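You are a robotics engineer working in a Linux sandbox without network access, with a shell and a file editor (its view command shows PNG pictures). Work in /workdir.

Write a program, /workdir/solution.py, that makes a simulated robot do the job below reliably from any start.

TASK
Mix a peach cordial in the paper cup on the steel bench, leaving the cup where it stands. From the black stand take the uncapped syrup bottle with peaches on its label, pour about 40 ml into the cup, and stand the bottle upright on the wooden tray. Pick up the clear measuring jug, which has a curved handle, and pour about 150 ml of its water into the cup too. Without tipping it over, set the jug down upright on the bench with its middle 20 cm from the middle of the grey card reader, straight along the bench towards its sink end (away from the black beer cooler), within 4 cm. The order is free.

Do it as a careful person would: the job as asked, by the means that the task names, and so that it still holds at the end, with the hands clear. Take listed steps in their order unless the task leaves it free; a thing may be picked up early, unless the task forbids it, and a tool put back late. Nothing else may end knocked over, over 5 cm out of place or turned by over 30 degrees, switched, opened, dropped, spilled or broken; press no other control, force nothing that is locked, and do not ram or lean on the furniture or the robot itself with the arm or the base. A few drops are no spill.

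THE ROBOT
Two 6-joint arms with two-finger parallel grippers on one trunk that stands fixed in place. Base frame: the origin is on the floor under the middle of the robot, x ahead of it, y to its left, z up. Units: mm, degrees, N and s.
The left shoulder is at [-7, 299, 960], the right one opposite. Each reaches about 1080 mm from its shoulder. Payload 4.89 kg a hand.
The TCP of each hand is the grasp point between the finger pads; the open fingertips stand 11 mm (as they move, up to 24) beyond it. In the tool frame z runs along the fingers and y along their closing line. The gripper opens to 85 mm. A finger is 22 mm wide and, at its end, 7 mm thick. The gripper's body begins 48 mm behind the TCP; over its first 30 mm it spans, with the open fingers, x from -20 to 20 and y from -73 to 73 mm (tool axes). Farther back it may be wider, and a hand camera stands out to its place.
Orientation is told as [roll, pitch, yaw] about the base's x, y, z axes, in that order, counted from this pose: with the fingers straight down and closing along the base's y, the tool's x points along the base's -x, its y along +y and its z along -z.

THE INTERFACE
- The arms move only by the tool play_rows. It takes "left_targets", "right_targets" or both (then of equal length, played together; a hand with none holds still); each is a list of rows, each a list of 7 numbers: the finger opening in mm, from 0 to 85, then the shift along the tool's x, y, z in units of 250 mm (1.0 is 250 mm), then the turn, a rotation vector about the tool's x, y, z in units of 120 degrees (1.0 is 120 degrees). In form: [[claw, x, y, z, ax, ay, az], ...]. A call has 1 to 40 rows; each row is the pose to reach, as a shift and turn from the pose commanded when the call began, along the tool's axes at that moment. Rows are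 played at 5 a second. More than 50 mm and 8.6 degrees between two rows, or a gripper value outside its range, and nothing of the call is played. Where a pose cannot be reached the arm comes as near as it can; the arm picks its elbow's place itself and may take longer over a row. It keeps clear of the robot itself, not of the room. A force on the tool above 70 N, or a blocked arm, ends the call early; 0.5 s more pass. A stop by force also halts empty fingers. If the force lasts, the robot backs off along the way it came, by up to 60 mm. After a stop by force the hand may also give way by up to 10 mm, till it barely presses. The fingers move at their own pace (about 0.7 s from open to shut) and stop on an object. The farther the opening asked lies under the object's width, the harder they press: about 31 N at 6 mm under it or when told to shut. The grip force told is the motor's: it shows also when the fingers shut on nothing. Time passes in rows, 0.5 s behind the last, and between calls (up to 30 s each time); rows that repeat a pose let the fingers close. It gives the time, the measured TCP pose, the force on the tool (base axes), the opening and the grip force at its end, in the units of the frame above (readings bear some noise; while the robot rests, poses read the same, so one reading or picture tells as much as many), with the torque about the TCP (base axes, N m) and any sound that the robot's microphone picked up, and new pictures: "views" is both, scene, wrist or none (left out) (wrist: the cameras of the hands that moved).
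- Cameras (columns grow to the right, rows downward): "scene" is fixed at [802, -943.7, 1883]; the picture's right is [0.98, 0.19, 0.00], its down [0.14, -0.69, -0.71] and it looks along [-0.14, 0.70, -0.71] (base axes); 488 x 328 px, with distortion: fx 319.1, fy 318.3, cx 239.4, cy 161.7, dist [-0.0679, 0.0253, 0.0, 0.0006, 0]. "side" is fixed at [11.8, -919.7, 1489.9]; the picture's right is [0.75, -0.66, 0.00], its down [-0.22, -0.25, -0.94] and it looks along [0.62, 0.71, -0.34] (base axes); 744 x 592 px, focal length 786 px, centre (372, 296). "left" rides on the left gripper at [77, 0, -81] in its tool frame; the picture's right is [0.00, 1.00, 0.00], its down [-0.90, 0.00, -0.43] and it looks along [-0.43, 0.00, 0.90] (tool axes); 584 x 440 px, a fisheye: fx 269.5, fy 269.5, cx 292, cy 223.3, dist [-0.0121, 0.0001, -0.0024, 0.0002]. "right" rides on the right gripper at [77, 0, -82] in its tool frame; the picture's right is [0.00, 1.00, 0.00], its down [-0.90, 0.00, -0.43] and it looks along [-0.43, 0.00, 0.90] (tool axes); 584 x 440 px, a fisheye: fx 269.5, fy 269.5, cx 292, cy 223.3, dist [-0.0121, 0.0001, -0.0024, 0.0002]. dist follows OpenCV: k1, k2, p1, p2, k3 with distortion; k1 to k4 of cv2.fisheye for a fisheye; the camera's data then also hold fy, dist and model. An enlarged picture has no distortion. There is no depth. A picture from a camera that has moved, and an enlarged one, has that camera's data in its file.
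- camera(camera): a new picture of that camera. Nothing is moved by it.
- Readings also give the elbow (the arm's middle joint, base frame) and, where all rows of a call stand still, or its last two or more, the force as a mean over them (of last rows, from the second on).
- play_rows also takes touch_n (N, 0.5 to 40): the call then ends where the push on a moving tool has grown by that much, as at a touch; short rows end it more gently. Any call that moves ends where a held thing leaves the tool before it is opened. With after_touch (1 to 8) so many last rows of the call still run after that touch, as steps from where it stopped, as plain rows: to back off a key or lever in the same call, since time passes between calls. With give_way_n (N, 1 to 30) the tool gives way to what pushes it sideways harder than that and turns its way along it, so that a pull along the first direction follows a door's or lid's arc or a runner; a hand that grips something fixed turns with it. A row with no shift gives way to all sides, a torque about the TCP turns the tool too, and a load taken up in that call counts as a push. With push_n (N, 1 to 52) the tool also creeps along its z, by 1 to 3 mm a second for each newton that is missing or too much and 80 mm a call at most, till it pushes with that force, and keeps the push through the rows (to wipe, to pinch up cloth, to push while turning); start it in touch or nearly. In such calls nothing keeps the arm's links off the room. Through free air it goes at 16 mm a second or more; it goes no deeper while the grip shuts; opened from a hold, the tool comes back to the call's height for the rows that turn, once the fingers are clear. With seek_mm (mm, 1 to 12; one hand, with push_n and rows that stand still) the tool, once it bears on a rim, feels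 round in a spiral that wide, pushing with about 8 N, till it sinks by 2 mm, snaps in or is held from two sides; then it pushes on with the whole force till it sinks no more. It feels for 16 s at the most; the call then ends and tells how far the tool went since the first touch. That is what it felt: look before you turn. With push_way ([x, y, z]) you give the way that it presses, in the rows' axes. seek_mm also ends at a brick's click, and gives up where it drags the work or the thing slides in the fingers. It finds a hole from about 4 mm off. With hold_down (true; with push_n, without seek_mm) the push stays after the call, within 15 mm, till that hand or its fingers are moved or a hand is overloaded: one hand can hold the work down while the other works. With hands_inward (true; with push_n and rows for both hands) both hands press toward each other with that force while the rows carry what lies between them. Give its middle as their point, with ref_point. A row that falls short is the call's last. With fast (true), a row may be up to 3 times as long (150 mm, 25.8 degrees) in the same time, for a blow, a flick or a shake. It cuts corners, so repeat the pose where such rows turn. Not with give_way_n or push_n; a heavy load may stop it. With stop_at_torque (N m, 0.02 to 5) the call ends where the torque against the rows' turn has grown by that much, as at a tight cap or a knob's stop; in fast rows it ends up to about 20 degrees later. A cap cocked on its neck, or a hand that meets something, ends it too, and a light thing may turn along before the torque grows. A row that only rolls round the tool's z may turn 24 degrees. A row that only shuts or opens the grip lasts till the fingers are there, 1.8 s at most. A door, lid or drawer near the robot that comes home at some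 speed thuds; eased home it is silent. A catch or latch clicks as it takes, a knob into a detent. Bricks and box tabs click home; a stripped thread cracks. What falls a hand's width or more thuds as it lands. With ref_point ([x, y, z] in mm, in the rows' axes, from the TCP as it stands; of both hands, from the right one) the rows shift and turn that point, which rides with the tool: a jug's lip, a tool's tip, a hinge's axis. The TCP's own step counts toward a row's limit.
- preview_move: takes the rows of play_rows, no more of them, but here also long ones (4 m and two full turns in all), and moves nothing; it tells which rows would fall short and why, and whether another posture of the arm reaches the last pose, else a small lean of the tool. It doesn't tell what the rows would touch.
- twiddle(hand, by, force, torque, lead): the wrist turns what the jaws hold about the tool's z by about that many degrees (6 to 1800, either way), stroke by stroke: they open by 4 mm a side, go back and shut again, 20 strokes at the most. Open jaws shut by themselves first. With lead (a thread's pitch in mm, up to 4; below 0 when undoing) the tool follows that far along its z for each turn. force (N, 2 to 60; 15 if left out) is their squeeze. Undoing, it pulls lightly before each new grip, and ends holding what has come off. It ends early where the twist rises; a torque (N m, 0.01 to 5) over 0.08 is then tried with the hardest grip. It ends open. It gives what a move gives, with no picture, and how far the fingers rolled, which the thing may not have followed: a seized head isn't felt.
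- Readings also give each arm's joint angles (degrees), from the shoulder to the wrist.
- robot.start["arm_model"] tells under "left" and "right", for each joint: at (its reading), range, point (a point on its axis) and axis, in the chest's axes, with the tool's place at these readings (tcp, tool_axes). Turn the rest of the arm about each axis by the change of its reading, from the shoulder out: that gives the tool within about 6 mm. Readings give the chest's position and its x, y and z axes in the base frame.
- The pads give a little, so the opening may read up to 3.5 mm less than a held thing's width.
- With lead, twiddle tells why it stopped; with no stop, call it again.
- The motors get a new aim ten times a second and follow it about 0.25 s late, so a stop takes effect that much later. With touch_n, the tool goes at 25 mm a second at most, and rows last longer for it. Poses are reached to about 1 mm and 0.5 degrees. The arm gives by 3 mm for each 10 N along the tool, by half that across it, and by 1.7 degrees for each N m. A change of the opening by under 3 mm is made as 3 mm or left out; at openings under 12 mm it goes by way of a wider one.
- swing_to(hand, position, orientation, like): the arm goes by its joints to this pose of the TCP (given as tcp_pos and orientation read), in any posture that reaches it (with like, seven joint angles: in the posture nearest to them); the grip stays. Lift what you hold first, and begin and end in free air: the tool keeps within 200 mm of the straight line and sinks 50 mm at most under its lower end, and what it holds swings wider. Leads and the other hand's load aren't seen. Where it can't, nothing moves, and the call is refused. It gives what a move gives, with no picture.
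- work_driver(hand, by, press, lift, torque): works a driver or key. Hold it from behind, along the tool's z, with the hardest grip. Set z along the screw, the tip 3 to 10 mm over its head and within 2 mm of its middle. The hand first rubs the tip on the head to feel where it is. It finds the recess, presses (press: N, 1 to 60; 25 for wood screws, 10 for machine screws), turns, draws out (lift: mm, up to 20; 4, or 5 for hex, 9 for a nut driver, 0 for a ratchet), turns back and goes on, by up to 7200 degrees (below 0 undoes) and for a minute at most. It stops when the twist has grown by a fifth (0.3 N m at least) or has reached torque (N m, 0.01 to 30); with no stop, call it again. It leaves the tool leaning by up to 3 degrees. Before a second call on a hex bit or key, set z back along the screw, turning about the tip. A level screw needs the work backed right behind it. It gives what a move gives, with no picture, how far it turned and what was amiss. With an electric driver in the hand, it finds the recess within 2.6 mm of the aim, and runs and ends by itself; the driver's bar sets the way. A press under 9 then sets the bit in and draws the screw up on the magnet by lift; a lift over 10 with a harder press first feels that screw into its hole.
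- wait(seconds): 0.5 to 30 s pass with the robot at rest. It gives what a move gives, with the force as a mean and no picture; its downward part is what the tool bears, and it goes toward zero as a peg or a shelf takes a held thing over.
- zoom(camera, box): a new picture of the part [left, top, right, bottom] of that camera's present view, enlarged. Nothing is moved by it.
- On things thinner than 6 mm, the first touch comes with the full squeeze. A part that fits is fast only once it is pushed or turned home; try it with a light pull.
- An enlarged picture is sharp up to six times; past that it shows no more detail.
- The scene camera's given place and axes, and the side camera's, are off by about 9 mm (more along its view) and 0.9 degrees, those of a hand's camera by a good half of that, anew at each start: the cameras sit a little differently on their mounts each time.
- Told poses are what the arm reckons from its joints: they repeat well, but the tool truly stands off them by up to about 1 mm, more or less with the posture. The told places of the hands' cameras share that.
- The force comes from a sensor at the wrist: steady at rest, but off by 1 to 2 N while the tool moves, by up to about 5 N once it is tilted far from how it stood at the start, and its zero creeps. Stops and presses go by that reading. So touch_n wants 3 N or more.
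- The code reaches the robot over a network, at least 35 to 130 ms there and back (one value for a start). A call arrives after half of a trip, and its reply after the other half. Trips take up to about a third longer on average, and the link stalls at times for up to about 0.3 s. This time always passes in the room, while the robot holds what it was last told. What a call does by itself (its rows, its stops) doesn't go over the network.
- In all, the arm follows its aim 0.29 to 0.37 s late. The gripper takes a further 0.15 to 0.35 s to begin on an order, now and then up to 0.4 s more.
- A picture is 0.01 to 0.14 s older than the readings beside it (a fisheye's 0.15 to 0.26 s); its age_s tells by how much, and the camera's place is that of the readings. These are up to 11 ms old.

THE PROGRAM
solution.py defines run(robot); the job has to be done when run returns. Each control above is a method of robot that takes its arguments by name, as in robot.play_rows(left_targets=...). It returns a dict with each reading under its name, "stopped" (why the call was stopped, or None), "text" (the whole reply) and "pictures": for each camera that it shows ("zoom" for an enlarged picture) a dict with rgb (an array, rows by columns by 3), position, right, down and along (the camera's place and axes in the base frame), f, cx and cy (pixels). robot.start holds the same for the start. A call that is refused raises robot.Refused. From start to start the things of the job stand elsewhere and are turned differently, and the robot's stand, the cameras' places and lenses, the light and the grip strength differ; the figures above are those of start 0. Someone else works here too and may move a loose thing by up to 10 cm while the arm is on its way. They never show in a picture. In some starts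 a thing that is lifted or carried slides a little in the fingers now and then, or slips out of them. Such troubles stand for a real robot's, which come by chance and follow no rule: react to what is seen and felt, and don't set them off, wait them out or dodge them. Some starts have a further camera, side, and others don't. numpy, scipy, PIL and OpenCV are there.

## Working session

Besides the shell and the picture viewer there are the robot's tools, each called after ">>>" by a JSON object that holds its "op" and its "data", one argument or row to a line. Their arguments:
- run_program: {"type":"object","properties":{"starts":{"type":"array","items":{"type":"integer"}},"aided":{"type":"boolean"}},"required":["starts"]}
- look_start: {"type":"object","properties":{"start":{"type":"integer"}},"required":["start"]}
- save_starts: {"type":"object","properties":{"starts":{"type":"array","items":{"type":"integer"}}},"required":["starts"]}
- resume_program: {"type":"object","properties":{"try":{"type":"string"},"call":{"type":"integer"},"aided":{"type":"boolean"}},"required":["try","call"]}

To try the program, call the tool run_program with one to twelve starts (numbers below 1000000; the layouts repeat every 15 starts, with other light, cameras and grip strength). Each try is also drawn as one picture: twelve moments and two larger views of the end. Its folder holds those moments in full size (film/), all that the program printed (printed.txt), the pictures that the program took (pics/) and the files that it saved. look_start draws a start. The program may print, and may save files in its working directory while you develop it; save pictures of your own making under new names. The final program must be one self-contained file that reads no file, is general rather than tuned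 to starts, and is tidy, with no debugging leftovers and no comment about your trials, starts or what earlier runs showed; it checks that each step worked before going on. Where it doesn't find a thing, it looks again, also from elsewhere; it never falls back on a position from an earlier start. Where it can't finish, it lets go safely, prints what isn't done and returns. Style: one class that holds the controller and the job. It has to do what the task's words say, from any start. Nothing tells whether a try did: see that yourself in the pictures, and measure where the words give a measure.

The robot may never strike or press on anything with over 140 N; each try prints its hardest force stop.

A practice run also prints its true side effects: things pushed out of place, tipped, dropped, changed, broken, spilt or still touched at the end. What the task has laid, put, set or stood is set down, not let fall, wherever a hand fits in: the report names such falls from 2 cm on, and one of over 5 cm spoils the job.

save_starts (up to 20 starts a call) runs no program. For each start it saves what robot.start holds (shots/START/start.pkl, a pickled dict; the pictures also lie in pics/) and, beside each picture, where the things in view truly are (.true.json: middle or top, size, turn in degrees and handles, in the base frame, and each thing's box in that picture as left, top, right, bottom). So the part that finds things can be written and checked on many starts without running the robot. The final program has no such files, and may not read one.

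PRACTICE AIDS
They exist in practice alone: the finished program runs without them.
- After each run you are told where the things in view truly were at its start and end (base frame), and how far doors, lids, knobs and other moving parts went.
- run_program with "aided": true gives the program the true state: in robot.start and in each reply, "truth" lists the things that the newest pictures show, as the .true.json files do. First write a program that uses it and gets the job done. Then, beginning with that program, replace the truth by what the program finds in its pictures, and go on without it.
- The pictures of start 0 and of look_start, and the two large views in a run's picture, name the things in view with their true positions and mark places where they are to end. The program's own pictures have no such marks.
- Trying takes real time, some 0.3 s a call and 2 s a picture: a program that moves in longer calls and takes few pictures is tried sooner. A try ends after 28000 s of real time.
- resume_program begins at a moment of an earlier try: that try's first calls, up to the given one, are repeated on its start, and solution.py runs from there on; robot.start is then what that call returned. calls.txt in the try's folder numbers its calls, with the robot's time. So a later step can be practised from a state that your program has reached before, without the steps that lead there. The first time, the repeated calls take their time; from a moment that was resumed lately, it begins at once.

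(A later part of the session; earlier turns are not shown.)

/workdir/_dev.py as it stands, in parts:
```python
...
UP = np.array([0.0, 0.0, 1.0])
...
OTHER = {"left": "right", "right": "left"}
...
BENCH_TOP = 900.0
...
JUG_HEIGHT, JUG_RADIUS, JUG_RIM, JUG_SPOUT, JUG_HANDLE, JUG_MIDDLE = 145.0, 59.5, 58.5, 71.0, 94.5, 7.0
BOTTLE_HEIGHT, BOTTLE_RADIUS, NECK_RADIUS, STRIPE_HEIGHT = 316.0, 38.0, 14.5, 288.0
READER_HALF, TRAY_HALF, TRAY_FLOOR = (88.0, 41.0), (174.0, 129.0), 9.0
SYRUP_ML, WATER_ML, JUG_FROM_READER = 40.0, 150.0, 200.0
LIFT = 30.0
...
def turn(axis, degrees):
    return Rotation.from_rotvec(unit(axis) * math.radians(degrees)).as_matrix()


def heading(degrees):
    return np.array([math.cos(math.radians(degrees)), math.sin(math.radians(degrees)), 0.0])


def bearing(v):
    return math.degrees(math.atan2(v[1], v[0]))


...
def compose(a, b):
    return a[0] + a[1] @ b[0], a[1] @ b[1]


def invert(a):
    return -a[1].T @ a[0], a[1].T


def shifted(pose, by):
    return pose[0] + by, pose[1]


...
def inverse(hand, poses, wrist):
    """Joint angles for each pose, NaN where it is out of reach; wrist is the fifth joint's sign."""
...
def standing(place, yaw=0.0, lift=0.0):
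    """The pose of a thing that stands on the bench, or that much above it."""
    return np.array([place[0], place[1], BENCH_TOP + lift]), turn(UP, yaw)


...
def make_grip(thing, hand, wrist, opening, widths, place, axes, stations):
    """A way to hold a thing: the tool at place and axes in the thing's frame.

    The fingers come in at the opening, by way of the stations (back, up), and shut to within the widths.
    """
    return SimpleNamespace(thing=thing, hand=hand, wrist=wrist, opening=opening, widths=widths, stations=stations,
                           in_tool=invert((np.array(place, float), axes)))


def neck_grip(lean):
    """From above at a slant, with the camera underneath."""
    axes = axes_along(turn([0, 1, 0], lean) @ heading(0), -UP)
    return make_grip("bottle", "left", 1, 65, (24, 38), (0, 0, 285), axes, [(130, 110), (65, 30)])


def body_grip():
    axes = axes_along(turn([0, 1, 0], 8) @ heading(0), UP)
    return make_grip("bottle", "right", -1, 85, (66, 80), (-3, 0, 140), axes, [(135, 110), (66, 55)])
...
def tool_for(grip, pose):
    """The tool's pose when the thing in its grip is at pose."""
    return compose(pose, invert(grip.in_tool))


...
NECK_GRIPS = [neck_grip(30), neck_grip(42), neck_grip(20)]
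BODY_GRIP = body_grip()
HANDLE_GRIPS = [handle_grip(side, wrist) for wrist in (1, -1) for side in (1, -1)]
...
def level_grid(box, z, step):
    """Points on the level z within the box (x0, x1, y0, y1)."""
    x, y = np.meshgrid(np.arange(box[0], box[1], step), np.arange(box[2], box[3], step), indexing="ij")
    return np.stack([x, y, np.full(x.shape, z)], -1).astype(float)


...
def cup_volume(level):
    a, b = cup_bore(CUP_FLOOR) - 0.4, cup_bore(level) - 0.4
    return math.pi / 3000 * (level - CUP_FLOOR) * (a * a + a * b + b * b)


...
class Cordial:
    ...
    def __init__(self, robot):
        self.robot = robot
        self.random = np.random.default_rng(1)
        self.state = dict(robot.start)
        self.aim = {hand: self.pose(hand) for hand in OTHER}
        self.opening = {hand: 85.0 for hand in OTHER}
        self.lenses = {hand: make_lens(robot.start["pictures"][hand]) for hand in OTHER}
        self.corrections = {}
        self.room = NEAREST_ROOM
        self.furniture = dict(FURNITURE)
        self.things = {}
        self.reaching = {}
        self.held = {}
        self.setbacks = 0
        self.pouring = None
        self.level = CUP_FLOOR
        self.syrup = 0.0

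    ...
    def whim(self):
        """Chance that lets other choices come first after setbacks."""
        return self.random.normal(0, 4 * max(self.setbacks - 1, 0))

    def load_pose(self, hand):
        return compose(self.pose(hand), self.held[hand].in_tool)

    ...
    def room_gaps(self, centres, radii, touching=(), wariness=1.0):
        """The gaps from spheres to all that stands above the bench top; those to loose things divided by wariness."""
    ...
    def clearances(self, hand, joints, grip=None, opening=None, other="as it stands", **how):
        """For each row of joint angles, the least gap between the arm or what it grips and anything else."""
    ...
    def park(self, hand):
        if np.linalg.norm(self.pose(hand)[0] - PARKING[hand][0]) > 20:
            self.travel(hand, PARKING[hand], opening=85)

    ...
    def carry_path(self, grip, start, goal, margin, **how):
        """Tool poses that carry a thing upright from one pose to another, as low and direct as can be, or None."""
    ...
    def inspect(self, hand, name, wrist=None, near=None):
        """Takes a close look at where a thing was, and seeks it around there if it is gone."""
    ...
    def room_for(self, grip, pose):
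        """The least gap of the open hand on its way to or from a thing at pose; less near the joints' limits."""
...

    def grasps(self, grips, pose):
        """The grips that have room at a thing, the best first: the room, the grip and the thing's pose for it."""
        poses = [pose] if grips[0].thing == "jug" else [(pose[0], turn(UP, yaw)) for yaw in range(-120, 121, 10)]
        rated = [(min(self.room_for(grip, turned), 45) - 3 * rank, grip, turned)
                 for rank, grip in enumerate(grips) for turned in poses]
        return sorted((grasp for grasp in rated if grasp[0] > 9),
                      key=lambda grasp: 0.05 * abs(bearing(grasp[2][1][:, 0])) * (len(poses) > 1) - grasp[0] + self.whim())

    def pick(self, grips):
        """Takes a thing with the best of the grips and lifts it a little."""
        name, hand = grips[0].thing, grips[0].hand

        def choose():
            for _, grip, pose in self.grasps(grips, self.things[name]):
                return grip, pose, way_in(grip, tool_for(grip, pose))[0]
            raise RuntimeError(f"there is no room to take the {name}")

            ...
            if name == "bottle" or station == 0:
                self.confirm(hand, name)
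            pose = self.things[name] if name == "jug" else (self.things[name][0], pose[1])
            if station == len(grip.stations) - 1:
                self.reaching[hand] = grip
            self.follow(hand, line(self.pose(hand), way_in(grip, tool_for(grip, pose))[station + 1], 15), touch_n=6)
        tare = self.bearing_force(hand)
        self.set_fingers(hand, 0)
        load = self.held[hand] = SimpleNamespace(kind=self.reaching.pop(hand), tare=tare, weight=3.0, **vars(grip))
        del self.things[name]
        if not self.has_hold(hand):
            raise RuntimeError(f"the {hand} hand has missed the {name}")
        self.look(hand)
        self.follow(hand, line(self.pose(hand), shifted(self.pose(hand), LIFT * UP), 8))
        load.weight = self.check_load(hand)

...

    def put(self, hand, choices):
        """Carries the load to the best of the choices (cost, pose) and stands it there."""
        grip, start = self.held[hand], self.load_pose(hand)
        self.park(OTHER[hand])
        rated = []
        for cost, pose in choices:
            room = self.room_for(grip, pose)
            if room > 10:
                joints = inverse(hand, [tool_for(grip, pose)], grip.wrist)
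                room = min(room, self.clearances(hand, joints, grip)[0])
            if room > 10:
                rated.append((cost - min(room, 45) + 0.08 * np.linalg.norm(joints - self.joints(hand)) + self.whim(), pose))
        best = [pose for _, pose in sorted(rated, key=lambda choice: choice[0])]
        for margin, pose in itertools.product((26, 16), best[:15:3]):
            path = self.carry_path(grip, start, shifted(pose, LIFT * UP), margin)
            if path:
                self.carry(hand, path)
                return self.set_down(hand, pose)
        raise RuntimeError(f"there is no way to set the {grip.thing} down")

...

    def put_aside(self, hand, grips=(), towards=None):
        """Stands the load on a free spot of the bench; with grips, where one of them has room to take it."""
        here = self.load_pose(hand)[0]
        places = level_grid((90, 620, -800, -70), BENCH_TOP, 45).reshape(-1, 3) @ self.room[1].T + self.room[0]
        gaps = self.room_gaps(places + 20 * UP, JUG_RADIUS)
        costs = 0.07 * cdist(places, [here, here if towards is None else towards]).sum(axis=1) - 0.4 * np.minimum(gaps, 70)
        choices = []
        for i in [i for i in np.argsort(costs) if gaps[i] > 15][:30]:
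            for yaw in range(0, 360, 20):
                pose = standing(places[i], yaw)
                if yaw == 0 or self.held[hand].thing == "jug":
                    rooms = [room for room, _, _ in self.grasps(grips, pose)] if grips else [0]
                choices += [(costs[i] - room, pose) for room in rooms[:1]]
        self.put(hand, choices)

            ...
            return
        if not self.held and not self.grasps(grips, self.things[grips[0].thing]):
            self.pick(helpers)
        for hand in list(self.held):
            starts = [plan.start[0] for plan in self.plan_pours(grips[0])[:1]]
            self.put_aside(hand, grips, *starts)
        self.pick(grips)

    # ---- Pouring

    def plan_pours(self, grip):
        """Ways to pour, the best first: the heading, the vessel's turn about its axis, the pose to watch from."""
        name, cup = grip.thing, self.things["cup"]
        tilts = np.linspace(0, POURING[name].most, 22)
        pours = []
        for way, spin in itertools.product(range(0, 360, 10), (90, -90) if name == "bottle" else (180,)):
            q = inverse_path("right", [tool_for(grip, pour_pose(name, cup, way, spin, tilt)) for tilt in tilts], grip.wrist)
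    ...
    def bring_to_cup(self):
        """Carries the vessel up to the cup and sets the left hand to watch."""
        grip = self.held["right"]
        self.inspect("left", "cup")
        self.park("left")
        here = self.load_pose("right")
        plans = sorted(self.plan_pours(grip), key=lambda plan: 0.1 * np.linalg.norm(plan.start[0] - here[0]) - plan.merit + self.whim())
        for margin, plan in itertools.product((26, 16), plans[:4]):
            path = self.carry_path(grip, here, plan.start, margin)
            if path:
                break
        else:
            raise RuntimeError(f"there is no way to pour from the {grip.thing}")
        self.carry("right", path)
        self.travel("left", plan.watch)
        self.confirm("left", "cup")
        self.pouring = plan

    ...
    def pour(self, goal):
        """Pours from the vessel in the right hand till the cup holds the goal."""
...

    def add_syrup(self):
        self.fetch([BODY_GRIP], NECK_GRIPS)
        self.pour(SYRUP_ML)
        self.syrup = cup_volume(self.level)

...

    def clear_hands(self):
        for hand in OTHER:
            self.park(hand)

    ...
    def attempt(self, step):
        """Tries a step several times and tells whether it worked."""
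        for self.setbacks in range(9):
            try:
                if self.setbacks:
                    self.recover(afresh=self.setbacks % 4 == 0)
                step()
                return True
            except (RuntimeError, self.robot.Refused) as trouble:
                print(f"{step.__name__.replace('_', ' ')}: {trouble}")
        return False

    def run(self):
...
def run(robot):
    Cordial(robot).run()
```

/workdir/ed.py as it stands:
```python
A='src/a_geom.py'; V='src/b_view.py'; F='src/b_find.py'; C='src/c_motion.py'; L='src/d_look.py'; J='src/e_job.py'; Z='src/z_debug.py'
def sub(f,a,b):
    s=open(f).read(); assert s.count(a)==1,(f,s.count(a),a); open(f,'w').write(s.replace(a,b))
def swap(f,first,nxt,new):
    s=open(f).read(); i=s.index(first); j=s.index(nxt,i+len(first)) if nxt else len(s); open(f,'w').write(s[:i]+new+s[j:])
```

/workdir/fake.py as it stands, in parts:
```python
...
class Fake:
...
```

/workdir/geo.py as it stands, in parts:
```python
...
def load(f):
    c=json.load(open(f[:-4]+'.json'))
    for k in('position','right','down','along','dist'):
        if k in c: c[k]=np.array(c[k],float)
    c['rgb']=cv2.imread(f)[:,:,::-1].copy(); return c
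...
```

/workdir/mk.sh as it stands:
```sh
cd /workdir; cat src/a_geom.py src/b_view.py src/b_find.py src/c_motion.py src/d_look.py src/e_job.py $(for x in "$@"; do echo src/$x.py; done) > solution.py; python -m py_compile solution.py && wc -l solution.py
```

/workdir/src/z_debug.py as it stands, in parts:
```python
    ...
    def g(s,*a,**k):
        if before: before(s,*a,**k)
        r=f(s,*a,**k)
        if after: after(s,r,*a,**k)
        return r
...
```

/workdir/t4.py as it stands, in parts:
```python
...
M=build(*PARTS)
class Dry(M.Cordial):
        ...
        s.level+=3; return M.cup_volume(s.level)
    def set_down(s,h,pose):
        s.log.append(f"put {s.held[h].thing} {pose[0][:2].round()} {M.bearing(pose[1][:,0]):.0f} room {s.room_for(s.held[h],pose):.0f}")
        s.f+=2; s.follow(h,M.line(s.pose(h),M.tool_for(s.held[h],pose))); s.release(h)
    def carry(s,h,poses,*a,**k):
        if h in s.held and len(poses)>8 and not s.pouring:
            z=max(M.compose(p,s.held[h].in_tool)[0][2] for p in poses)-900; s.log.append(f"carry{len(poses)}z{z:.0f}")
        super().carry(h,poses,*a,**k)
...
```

```bash
cd /workdir && python - <<'EOF'
import os; os.chdir('/workdir')
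from ed import *
sub(A,'''widths=widths, stations=stations,
                           in_tool=invert((np.array(place, float), axes)))
''','''widths=widths, stations=stations,
                           in_tool=invert((np.array(place, float), axes)), kind=(thing, wrist, *axes[:, 2]), aims=None)


def aimed(grip, poses):
    """The grip, with the joint angles at which it would have its thing at each of the poses as its aims."""
    return SimpleNamespace(**{**vars(grip), "aims": joints_for(grip, poses)})


def joints_for(grip, poses):
    return inverse(grip.hand, [tool_for(grip, pose) for pose in poses], grip.wrist)
''')
swap(J,"    def grasps(self","    def pick(self",'''    def grasps(self, grips, pose):
        """The grips that have room at a thing, the best first: a merit, the grip and the thing's pose for it."""
        poses = [pose] if grips[0].thing == "jug" else [(pose[0], turn(UP, yaw)) for yaw in range(-120, 121, 10)]
        found = []
        for rank, grip in enumerate(grips):
            for turned, joints in zip(poses, joints_for(grip, poses)):
                way = abs(bearing(turned[1][:, 0])) / 2 if grip.aims is None else cdist([joints], grip.aims).min()
                room = self.room_for(grip, turned) if way < 190 else 0
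                if room > 9:
                    found.append((min(room, 45) - 0.12 * way - 2 * rank + self.whim(), grip, turned))
        return sorted(found, key=lambda grasp: -grasp[0])

''')
sub(J,"SimpleNamespace(kind=self.reaching.pop(hand), tare=tare, weight=3.0, **vars(grip))","SimpleNamespace(tare=tare, weight=3.0, **vars(self.reaching.pop(hand)))")
swap(J,"    def put(self","    def set_down",'''    def spots(self, grip, choices):
        """Those of the choices (cost, pose) at which a grip has room to set its thing down, the room counted in."""
        found = []
        for (cost, pose), joints in zip(choices, joints_for(grip, [pose for _, pose in choices])):
            room = self.clearances(grip.hand, joints, grip, other=None, touching=(grip.thing,))[0]
            room = min(room, self.room_for(grip, pose)) if room > 10 else 0
            if room > 10:
                found.append((cost - min(room, 45) + self.whim(), pose))
        return found

    def put(self, hand, choices):
        """Carries the load to the best of the choices (cost, pose) and stands it there."""
        grip, start = self.held[hand], self.load_pose(hand)
        self.park(OTHER[hand])
        spots = sorted(self.spots(grip, choices),
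                       key=lambda spot: spot[0] + 0.08 * np.linalg.norm(joints_for(grip, [spot[1]]) - self.joints(hand)))
        for margin, (_, pose) in itertools.product((26, 16), spots[:12:3]):
            path = self.carry_path(grip, start, shifted(pose, LIFT * UP), margin)
            if path:
                self.carry(hand, path)
                return self.set_down(hand, pose)
        self.unfit.add(grip.kind)
        raise RuntimeError(f"there is no way to set the {grip.thing} down")

''')
swap(J,"    def put_aside(self","    # ---- Pouring",'''    def put_aside(self, hand, grips=()):
        """Stands the load on a free spot of the bench; with grips, where one of them has room to take it."""
        places = level_grid((90, 620, -800, -70), BENCH_TOP, 45).reshape(-1, 3) @ self.room[1].T + self.room[0]
        gaps = self.room_gaps(places + 20 * UP, JUG_RADIUS)
        costs = 0.06 * np.linalg.norm(places - self.load_pose(hand)[0], axis=1) - 0.4 * np.minimum(gaps, 70)
        choices = []
        for i in [i for i in np.argsort(costs) if gaps[i] > 15][:50]:
            for yaw in range(0, 360, 20):
                pose = standing(places[i], yaw)
                if yaw == 0 or self.held[hand].thing == "jug":
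                    merits = [merit for merit, _, _ in self.grasps(grips, pose)] if grips else [0]
                choices += [(costs[i] - merit, pose) for merit in merits[:1]]
        self.put(hand, choices)

    def fetch(self, grips, helpers, aims):
        """Gets a thing into one of the grips, to be taken to one of the poses that aims(grip) gives.

        Where none of these grips has room at the thing, one of the helpers moves it first.
        """
        name = grips[0].thing
        grips = [grip for grip in grips if grip.kind not in self.unfit] or grips
        grips = [aimed(grip, poses) for grip, poses in zip(grips, map(aims, grips)) if poses]
        if not grips:
            raise RuntimeError(f"there is no room for the {name} where it should go")
        if any(load.kind == grip.kind for load in self.held.values() for grip in grips):
            return
        if not self.held and not self.grasps(grips, self.things[name]):
            self.pick(helpers)
        for hand in list(self.held):
            self.put_aside(hand, grips)
        self.pick(grips)

''')
sub(J,'''        else:
            raise RuntimeError(f"there is no way to pour from''','''        else:
            self.unfit.add(grip.kind)
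            raise RuntimeError(f"there is no way to pour from''')
swap(J,"    def add_syrup(self","    def clear_hands",'''    def pour_starts(self, grip):
        plans = self.plan_pours(grip)
        return [plan.start for plan in plans if plan.merit > plans[0].merit - 12]

    def add_syrup(self):
        self.fetch([BODY_GRIP], NECK_GRIPS, self.pour_starts)
        self.pour(SYRUP_ML)
        self.syrup = cup_volume(self.level)

    def add_water(self):
        self.fetch(HANDLE_GRIPS, HANDLE_GRIPS, self.pour_starts)
        self.pour(self.syrup + WATER_ML)

    def stand(self, grips, helpers, choices, is_there):
        """Stands a thing at one of the choices (cost, pose) unless it is there, and checks that it then is."""
        if self.held or not is_there():
            self.fetch(grips, helpers, lambda grip: [pose for _, pose in self.spots(grip, choices())])
            self.put("right", choices())
            if not is_there():
                raise RuntimeError(f"the {grips[0].thing} stands off its place")

    def stand_bottle_on_tray(self):
        def choices():
            middle, axes = self.things["tray"]
            offsets = [np.array([x, y, 0]) for x in (0, -45, 45) for y in (0, -25, 25)]
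            return [(0.25 * np.linalg.norm(offset), standing(middle + axes @ offset, yaw, TRAY_FLOOR))
                    for offset in offsets for yaw in range(-100, 101, 10)]

        def is_there():
            self.inspect("right", "tray")
            self.inspect("right", "bottle")
            offset = compose(invert(self.things["tray"]), self.things["bottle"])[0]
            return (np.abs(offset[:2]) + BOTTLE_RADIUS + 12 < TRAY_HALF).all()

        self.stand([BODY_GRIP], NECK_GRIPS, choices, is_there)

    def jug_goal(self):
        return self.things["reader"][0] - JUG_FROM_READER * self.room[1][:, 1]

    def stand_jug_by_reader(self):
        def choices():
            offsets = [np.zeros(3)] + [15 * heading(way) for way in range(0, 360, 60)]
            return [(np.linalg.norm(offset), standing(self.jug_goal() + offset - JUG_MIDDLE * heading(yaw), yaw))
                    for offset in offsets for yaw in range(0, 360, 10)]

        def is_there():
            self.inspect("right", "reader")
            self.inspect("right", "jug")
            place, axes = self.things["jug"]
            return np.linalg.norm((place + JUG_MIDDLE * axes[:, 0] - self.jug_goal())[:2]) < 26

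        self.stand(HANDLE_GRIPS, HANDLE_GRIPS, choices, is_there)

''')
sub(J,"        for self.setbacks in range(9):","        self.unfit = set()\n        for self.setbacks in range(9):")
sub(C,"        self.setbacks = 0\n","        self.setbacks = 0\n        self.unfit = set()\n")
EOF
sh mk.sh z_debug; (OMP_NUM_THREADS=1 timeout 500 python t4.py 0 4 0 1 2 3 5 6 7 > v/d1.txt 2>&1 &); OMP_NUM_THREADS=1 timeout 500 python t4.py 0 13 14 8 9 10 11 12 > v/d2.txt 2>&1; sleep 15; cat v/d1.txt v/d2.txt | grep -v "^Done"
```

```text
1727 solution.py
== 4
    839 rows 19 s carry25z30 | put bottle [500. 160.] 0 room 83 | way 350,90 | carry61z90 | put bottle [ 960. -475.] 20 room 47 | carry10z30 | put jug [ 680. -335.] 60 room 47 | carry46z30 | way 300,180 | carry49z30 | put jug [ 947. -178.] 70 room 12
== 0
    737 rows 13 s carry24z30 | put bottle [500. 160.] 0 room 83 | way 330,90 | carry68z90 | put bottle [ 960. -475.] 0 room 46 | carry48z30 | way 150,180 | carry47z30 | put jug [ 694. -283.] -50 room 56
== 1
    683 rows 12 s carry25z30 | put bottle [860.  25.] 0 room 120 | way 150,-90 | carry39z90 | put bottle [ 926. -500.] 20 room 46 | carry35z30 | way 120,180 | carry24z30 | put jug [ 578. -258.] -50 room 51
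== 2
    748 rows 15 s carry19z30 | put bottle [635. 260.] 20 room 76 | way 280,90 | carry58z90 | put bottle [ 998. -336.] -20 room 47 | carry36z30 | way 180,180 | carry31z30 | put jug [ 581. -267.] -20 room 51
== 3
    706 rows 14 s carry16z30 | put bottle [725. 210.] 20 room 73 | way 150,-90 | carry63z90 | put bottle [ 987. -404.] 10 room 46 | carry44z30 | way 350,180 | carry44z30 | put jug [ 683. -255.] 140 room 51
== 5
    757 rows 15 s carry15z30 | put bottle [770. 160.] 20 room 64 | way 170,-90 | carry52z90 | put bottle [ 966. -410.] 30 room 49 | carry12z30 | put jug [ 545. -335.] -40 room 45 | carry37z30 | way 140,180 | carry31z30 | put jug [ 558. -232.] -40 room 60
== 6
    729 rows 13 s carry29z30 | put bottle [905. -70.] -20 room 72 | carry61z30 | way 320,90 | carry77z90 | put bottle [ 917. -541.] -20 room 51 | carry21z30 | way 30,180 | carry30z30 | put jug [ 704. -211.] 180 room 66
== 7
    672 rows 15 s carry30z30 | put bottle [590. -70.] -20 room 117 | way 110,-90 | carry47z90 | put bottle [ 960. -525.] -30 room 49 | carry38z30 | way 30,180 | carry33z30 | put jug [ 833. -191.] 180 room 48
```

```bash
cd /workdir && cat v/d2.txt | head; cat > t6.py <<'EOF'
import sys; n=int(sys.argv[1]); sys.argv=['x']
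from t4 import *
class D(Dry):
    def carry_path(s,g,a,b,m,**k):
        t=time.time(); r=super().carry_path(g,a,b,m,**k); print('carry_path',g.thing,g.wrist,np.array(g.kind[2:]),a[0],round(M.bearing(a[1][:,0])),b[0],round(M.bearing(b[1][:,0])),m,r and len(r),round(time.time()-t,1),M.joints_for(g,[a,b]).round().tolist(),flush=True); return r
f=Fake(n,M); c=D(f); c.n=n; c.log=[]; c.jit=0; c.run(); print(c.log)
EOF
OMP_NUM_THREADS=1 timeout 120 python t6.py 13
```

```text
carry_path bottle 1 [ 0.9  0.  -0.5] [766. 431. 930.] 40 [545.  75. 930.] 0 26 48 0.3 [[-1.0, 15.0, 92.0, 161.0, 123.0, 22.0], [34.0, -1.0, 110.0, 165.0, 119.0, 18.0]]
carry_path bottle -1 [ 1.   0.  -0.1] [545.  75. 930.] 60 [484.2 265.5 930. ] 80 26 17 0.2 [[21.0, 14.0, 101.0, 15.0, -52.0, -6.0], [36.0, 31.0, 77.0, 7.0, -47.0, -8.0]]
carry_path bottle -1 [ 1.   0.  -0.1] [484.2 265.5 930. ] 80 [ 926. -366.  939.] 20 26 57 4.3 [[36.0, 31.0, 77.0, 7.0, -47.0, -8.0], [-15.0, 38.0, 65.0, 3.0, -56.0, -6.0]]
carry_path jug -1 [ 0.   0.9 -0.5] [ 641.7 -245.3  930. ] -89 [ 500. -330.  930.] 20 26 None 13.7 [[-9.0, 6.0, 108.0, -6.0, -81.0, -5.0], [-20.0, 48.0, 70.0, 250.0, -49.0, -149.0]]
carry_path jug -1 [ 0.   0.9 -0.5] [ 641.7 -245.3  930. ] -89 [ 500. -240.  930.] 20 26 None 15.8 [[-9.0, 6.0, 108.0, -6.0, -81.0, -5.0], [-12.0, 48.0, 70.0, 255.0, -43.0, -141.0]]
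carry_path jug -1 [ 0.   0.9 -0.5] [ 641.7 -245.3  930. ] -89 [ 545. -240.  930.] 20 26 None 15.1 [[-9.0, 6.0, 108.0, -6.0, -81.0, -5.0], [-11.0, 54.0, 57.0, 249.0, -42.0, -140.0]]
carry_path jug -1 [ 0.   0.9 -0.5] [ 641.7 -245.3  930. ] -89 [ 500. -330.  930.] 20 16 None 15.1 [[-9.0, 6.0, 108.0, -6.0, -81.0, -5.0], [-20.0, 48.0, 70.0, 250.0, -49.0, -149.0]]
carry_path jug -1 [ 0.   0.9 -0.5] [ 641.7 -245.3  930. ] -89 [ 500. -240.  930.] 20 16 None 16.5 [[-9.0, 6.0, 108.0, -6.0, -81.0, -5.0], [-12.0, 48.0, 70.0, 255.0, -43.0, -141.0]]
carry_path jug -1 [ 0.   0.9 -0.5] [ 641.7 -245.3  930. ] -89 [ 545. -240.  930.] 20 16 None 16.1 [[-9.0, 6.0, 108.0, -6.0, -81.0, -5.0], [-11.0, 54.0, 57.0, 249.0, -42.0, -140.0]]
```

```bash
cd /workdir && pkill -f t4.py; python - <<'EOF'
import os; os.chdir('/workdir')
from ed import *
sub(J,'''else cdist([joints], grip.aims).min()
                room = self.room_for(grip, turned) if way < 190 else 0''','''else joint_way(joints, grip.aims)
                room = self.room_for(grip, turned) if way < math.inf else 0''')
sub(J,'''        spots = sorted(self.spots(grip, choices),
                       key=lambda spot: spot[0] + 0.08 * np.linalg.norm(joints_for(grip, [spot[1]]) - self.joints(hand)))
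''','''        ways = [joint_way(self.joints(hand), [joints]) for joints in joints_for(grip, [pose for _, pose in choices])]
        choices = [(cost + 0.1 * way, pose) for (cost, pose), way in zip(choices, ways) if way < math.inf]
        spots = sorted(self.spots(grip, choices), key=lambda spot: spot[0]) if choices else []
''')
sub(A,'''def joints_for(grip''','''def joint_way(joints, aims):
    """The distance to the nearest of the aims that no joint would have to go the long way round for."""
    changes = np.abs(np.array(aims) - joints)
    return np.where(changes.max(axis=1) < 170, np.linalg.norm(changes, axis=1), math.inf).min()


def joints_for(grip''')
EOF
OMP_NUM_THREADS=1 timeout 120 python t6.py 13 | cut -c1-220 & OMP_NUM_THREADS=1 timeout 120 python t6.py 5 > v/d1.txt; wait; cat v/d1.txt | cut -c1-220
```

```text
carry_path bottle 1 [ 0.9  0.  -0.5] [766. 431. 930.] 40 [545.  75. 930.] 0 26 48 0.3 [[-1.0, 15.0, 92.0, 161.0, 123.0, 22.0], [34.0, -1.0, 110.0, 165.0, 119.0, 18.0]]
carry_path bottle -1 [ 1.   0.  -0.1] [545.  75. 930.] 60 [484.2 265.5 930. ] 80 26 17 0.2 [[21.0, 14.0, 101.0, 15.0, -52.0, -6.0], [36.0, 31.0, 77.0, 7.0, -47.0, -8.0]]
carry_path bottle -1 [ 1.   0.  -0.1] [484.2 265.5 930. ] 80 [ 926. -366.  939.] 20 26 57 4.6 [[36.0, 31.0, 77.0, 7.0, -47.0, -8.0], [-15.0, 38.0, 65.0, 3.0, -56.0, -6.0]]
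carry_path jug -1 [ 0.   0.9 -0.5] [ 641.7 -245.3  930. ] -89 [ 590. -285.  930.] -120 26 9 0.2 [[-9.0, 6.0, 108.0, -6.0, -81.0, -5.0], [5.0, 2.0, 114.0, -10.0, -120.0, 19.0]]
carry_path jug 1 [ 0.  -0.9 -0.5] [ 590. -285.  930.] -120 [535.9 348.4 930. ] 120 26 None 26.0 [[-16.0, 32.0, 72.0, 45.0, 78.0, 7.0], [62.0, 56.0, 57.0, 168.0, 117.0, -163.0]]
carry_path jug 1 [ 0.  -0.9 -0.5] [ 590. -285.  930.] -120 [554.6 357.1 930. ] 110 26 None 22.2 [[-16.0, 32.0, 72.0, 45.0, 78.0, 7.0], [63.0, 64.0, 40.0, 155.0, 126.0, -155.0]]
carry_path jug 1 [ 0.  -0.9 -0.5] [ 590. -285.  930.] -120 [519.  336.6 930. ] 130 26 None 26.5 [[-16.0, 32.0, 72.0, 45.0, 78.0, 7.0], [61.0, 49.0, 70.0, 177.0, 108.0, -169.0]]
carry_path jug 1 [ 0.  -0.9 -0.5] [ 590. -285.  930.] -120 [535.9 348.4 930. ] 120 16 None 25.8 [[-16.0, 32.0, 72.0, 45.0, 78.0, 7.0], [62.0, 56.0, 57.0, 168.0, 117.0, -163.0]]
carry_path bottle 1 [ 0.9  0.  -0.5] [766. 381. 930.] 40 [770. 160. 930.] 20 26 15 0.2 [[4.0, 16.0, 90.0, 158.0, 127.0, 26.0], [20.0, 22.0, 83.0, 158.0, 124.0, 23.0]]
carry_path bottle -1 [ 1.   0.  -0.1] [770. 160. 930.] 70 [696.8 170.5 930. ] 80 26 6 0.1 [[19.0, 52.0, 40.0, -10.0, -39.0, -10.0], [19.0, 48.0, 49.0, -9.0, -30.0, -14.0]]
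carry_path bottle -1 [ 1.   0.  -0.1] [696.8 170.5 930. ] 80 [ 966. -410.  939.] 30 26 52 2.7 [[19.0, 48.0, 49.0, -9.0, -30.0, -14.0], [-20.0, 49.0, 45.0, -8.0, -41.0, -9.0]]
carry_path jug 1 [ 0.  -0.9 -0.5] [ 497.2 -351.4  930. ] -83 [469.5 169.5 930. ] -170 26 40 0.2 [[-12.0, 31.0, 74.0, 47.0, 106.0, -10.0], [30.0, 18.0, 118.0, 167.0, 36.0, 126.0]]
carry_path jug 1 [ 0.  -0.9 -0.5] [469.5 169.5 930. ] -170 [ 569.6 -238.4  930. ] 160 26 40 0.3 [[30.0, 18.0, 118.0, 167.0, 36.0, 126.0], [-21.0, -13.0, 140.0, 126.0, 30.0, 88.0]]
Done: 41 ml of syrup and 168 ml of water.
['carry15z30', 'put bottle [770. 160.] 20 room 64', 'way 170,-90', 'carry52z90', 'put bottle [ 966. -410.] 30 room 49', 'carry40z30', 'way 10,180', 'carry40z30', 'put jug [ 570. -238.] 160 room 43']
```

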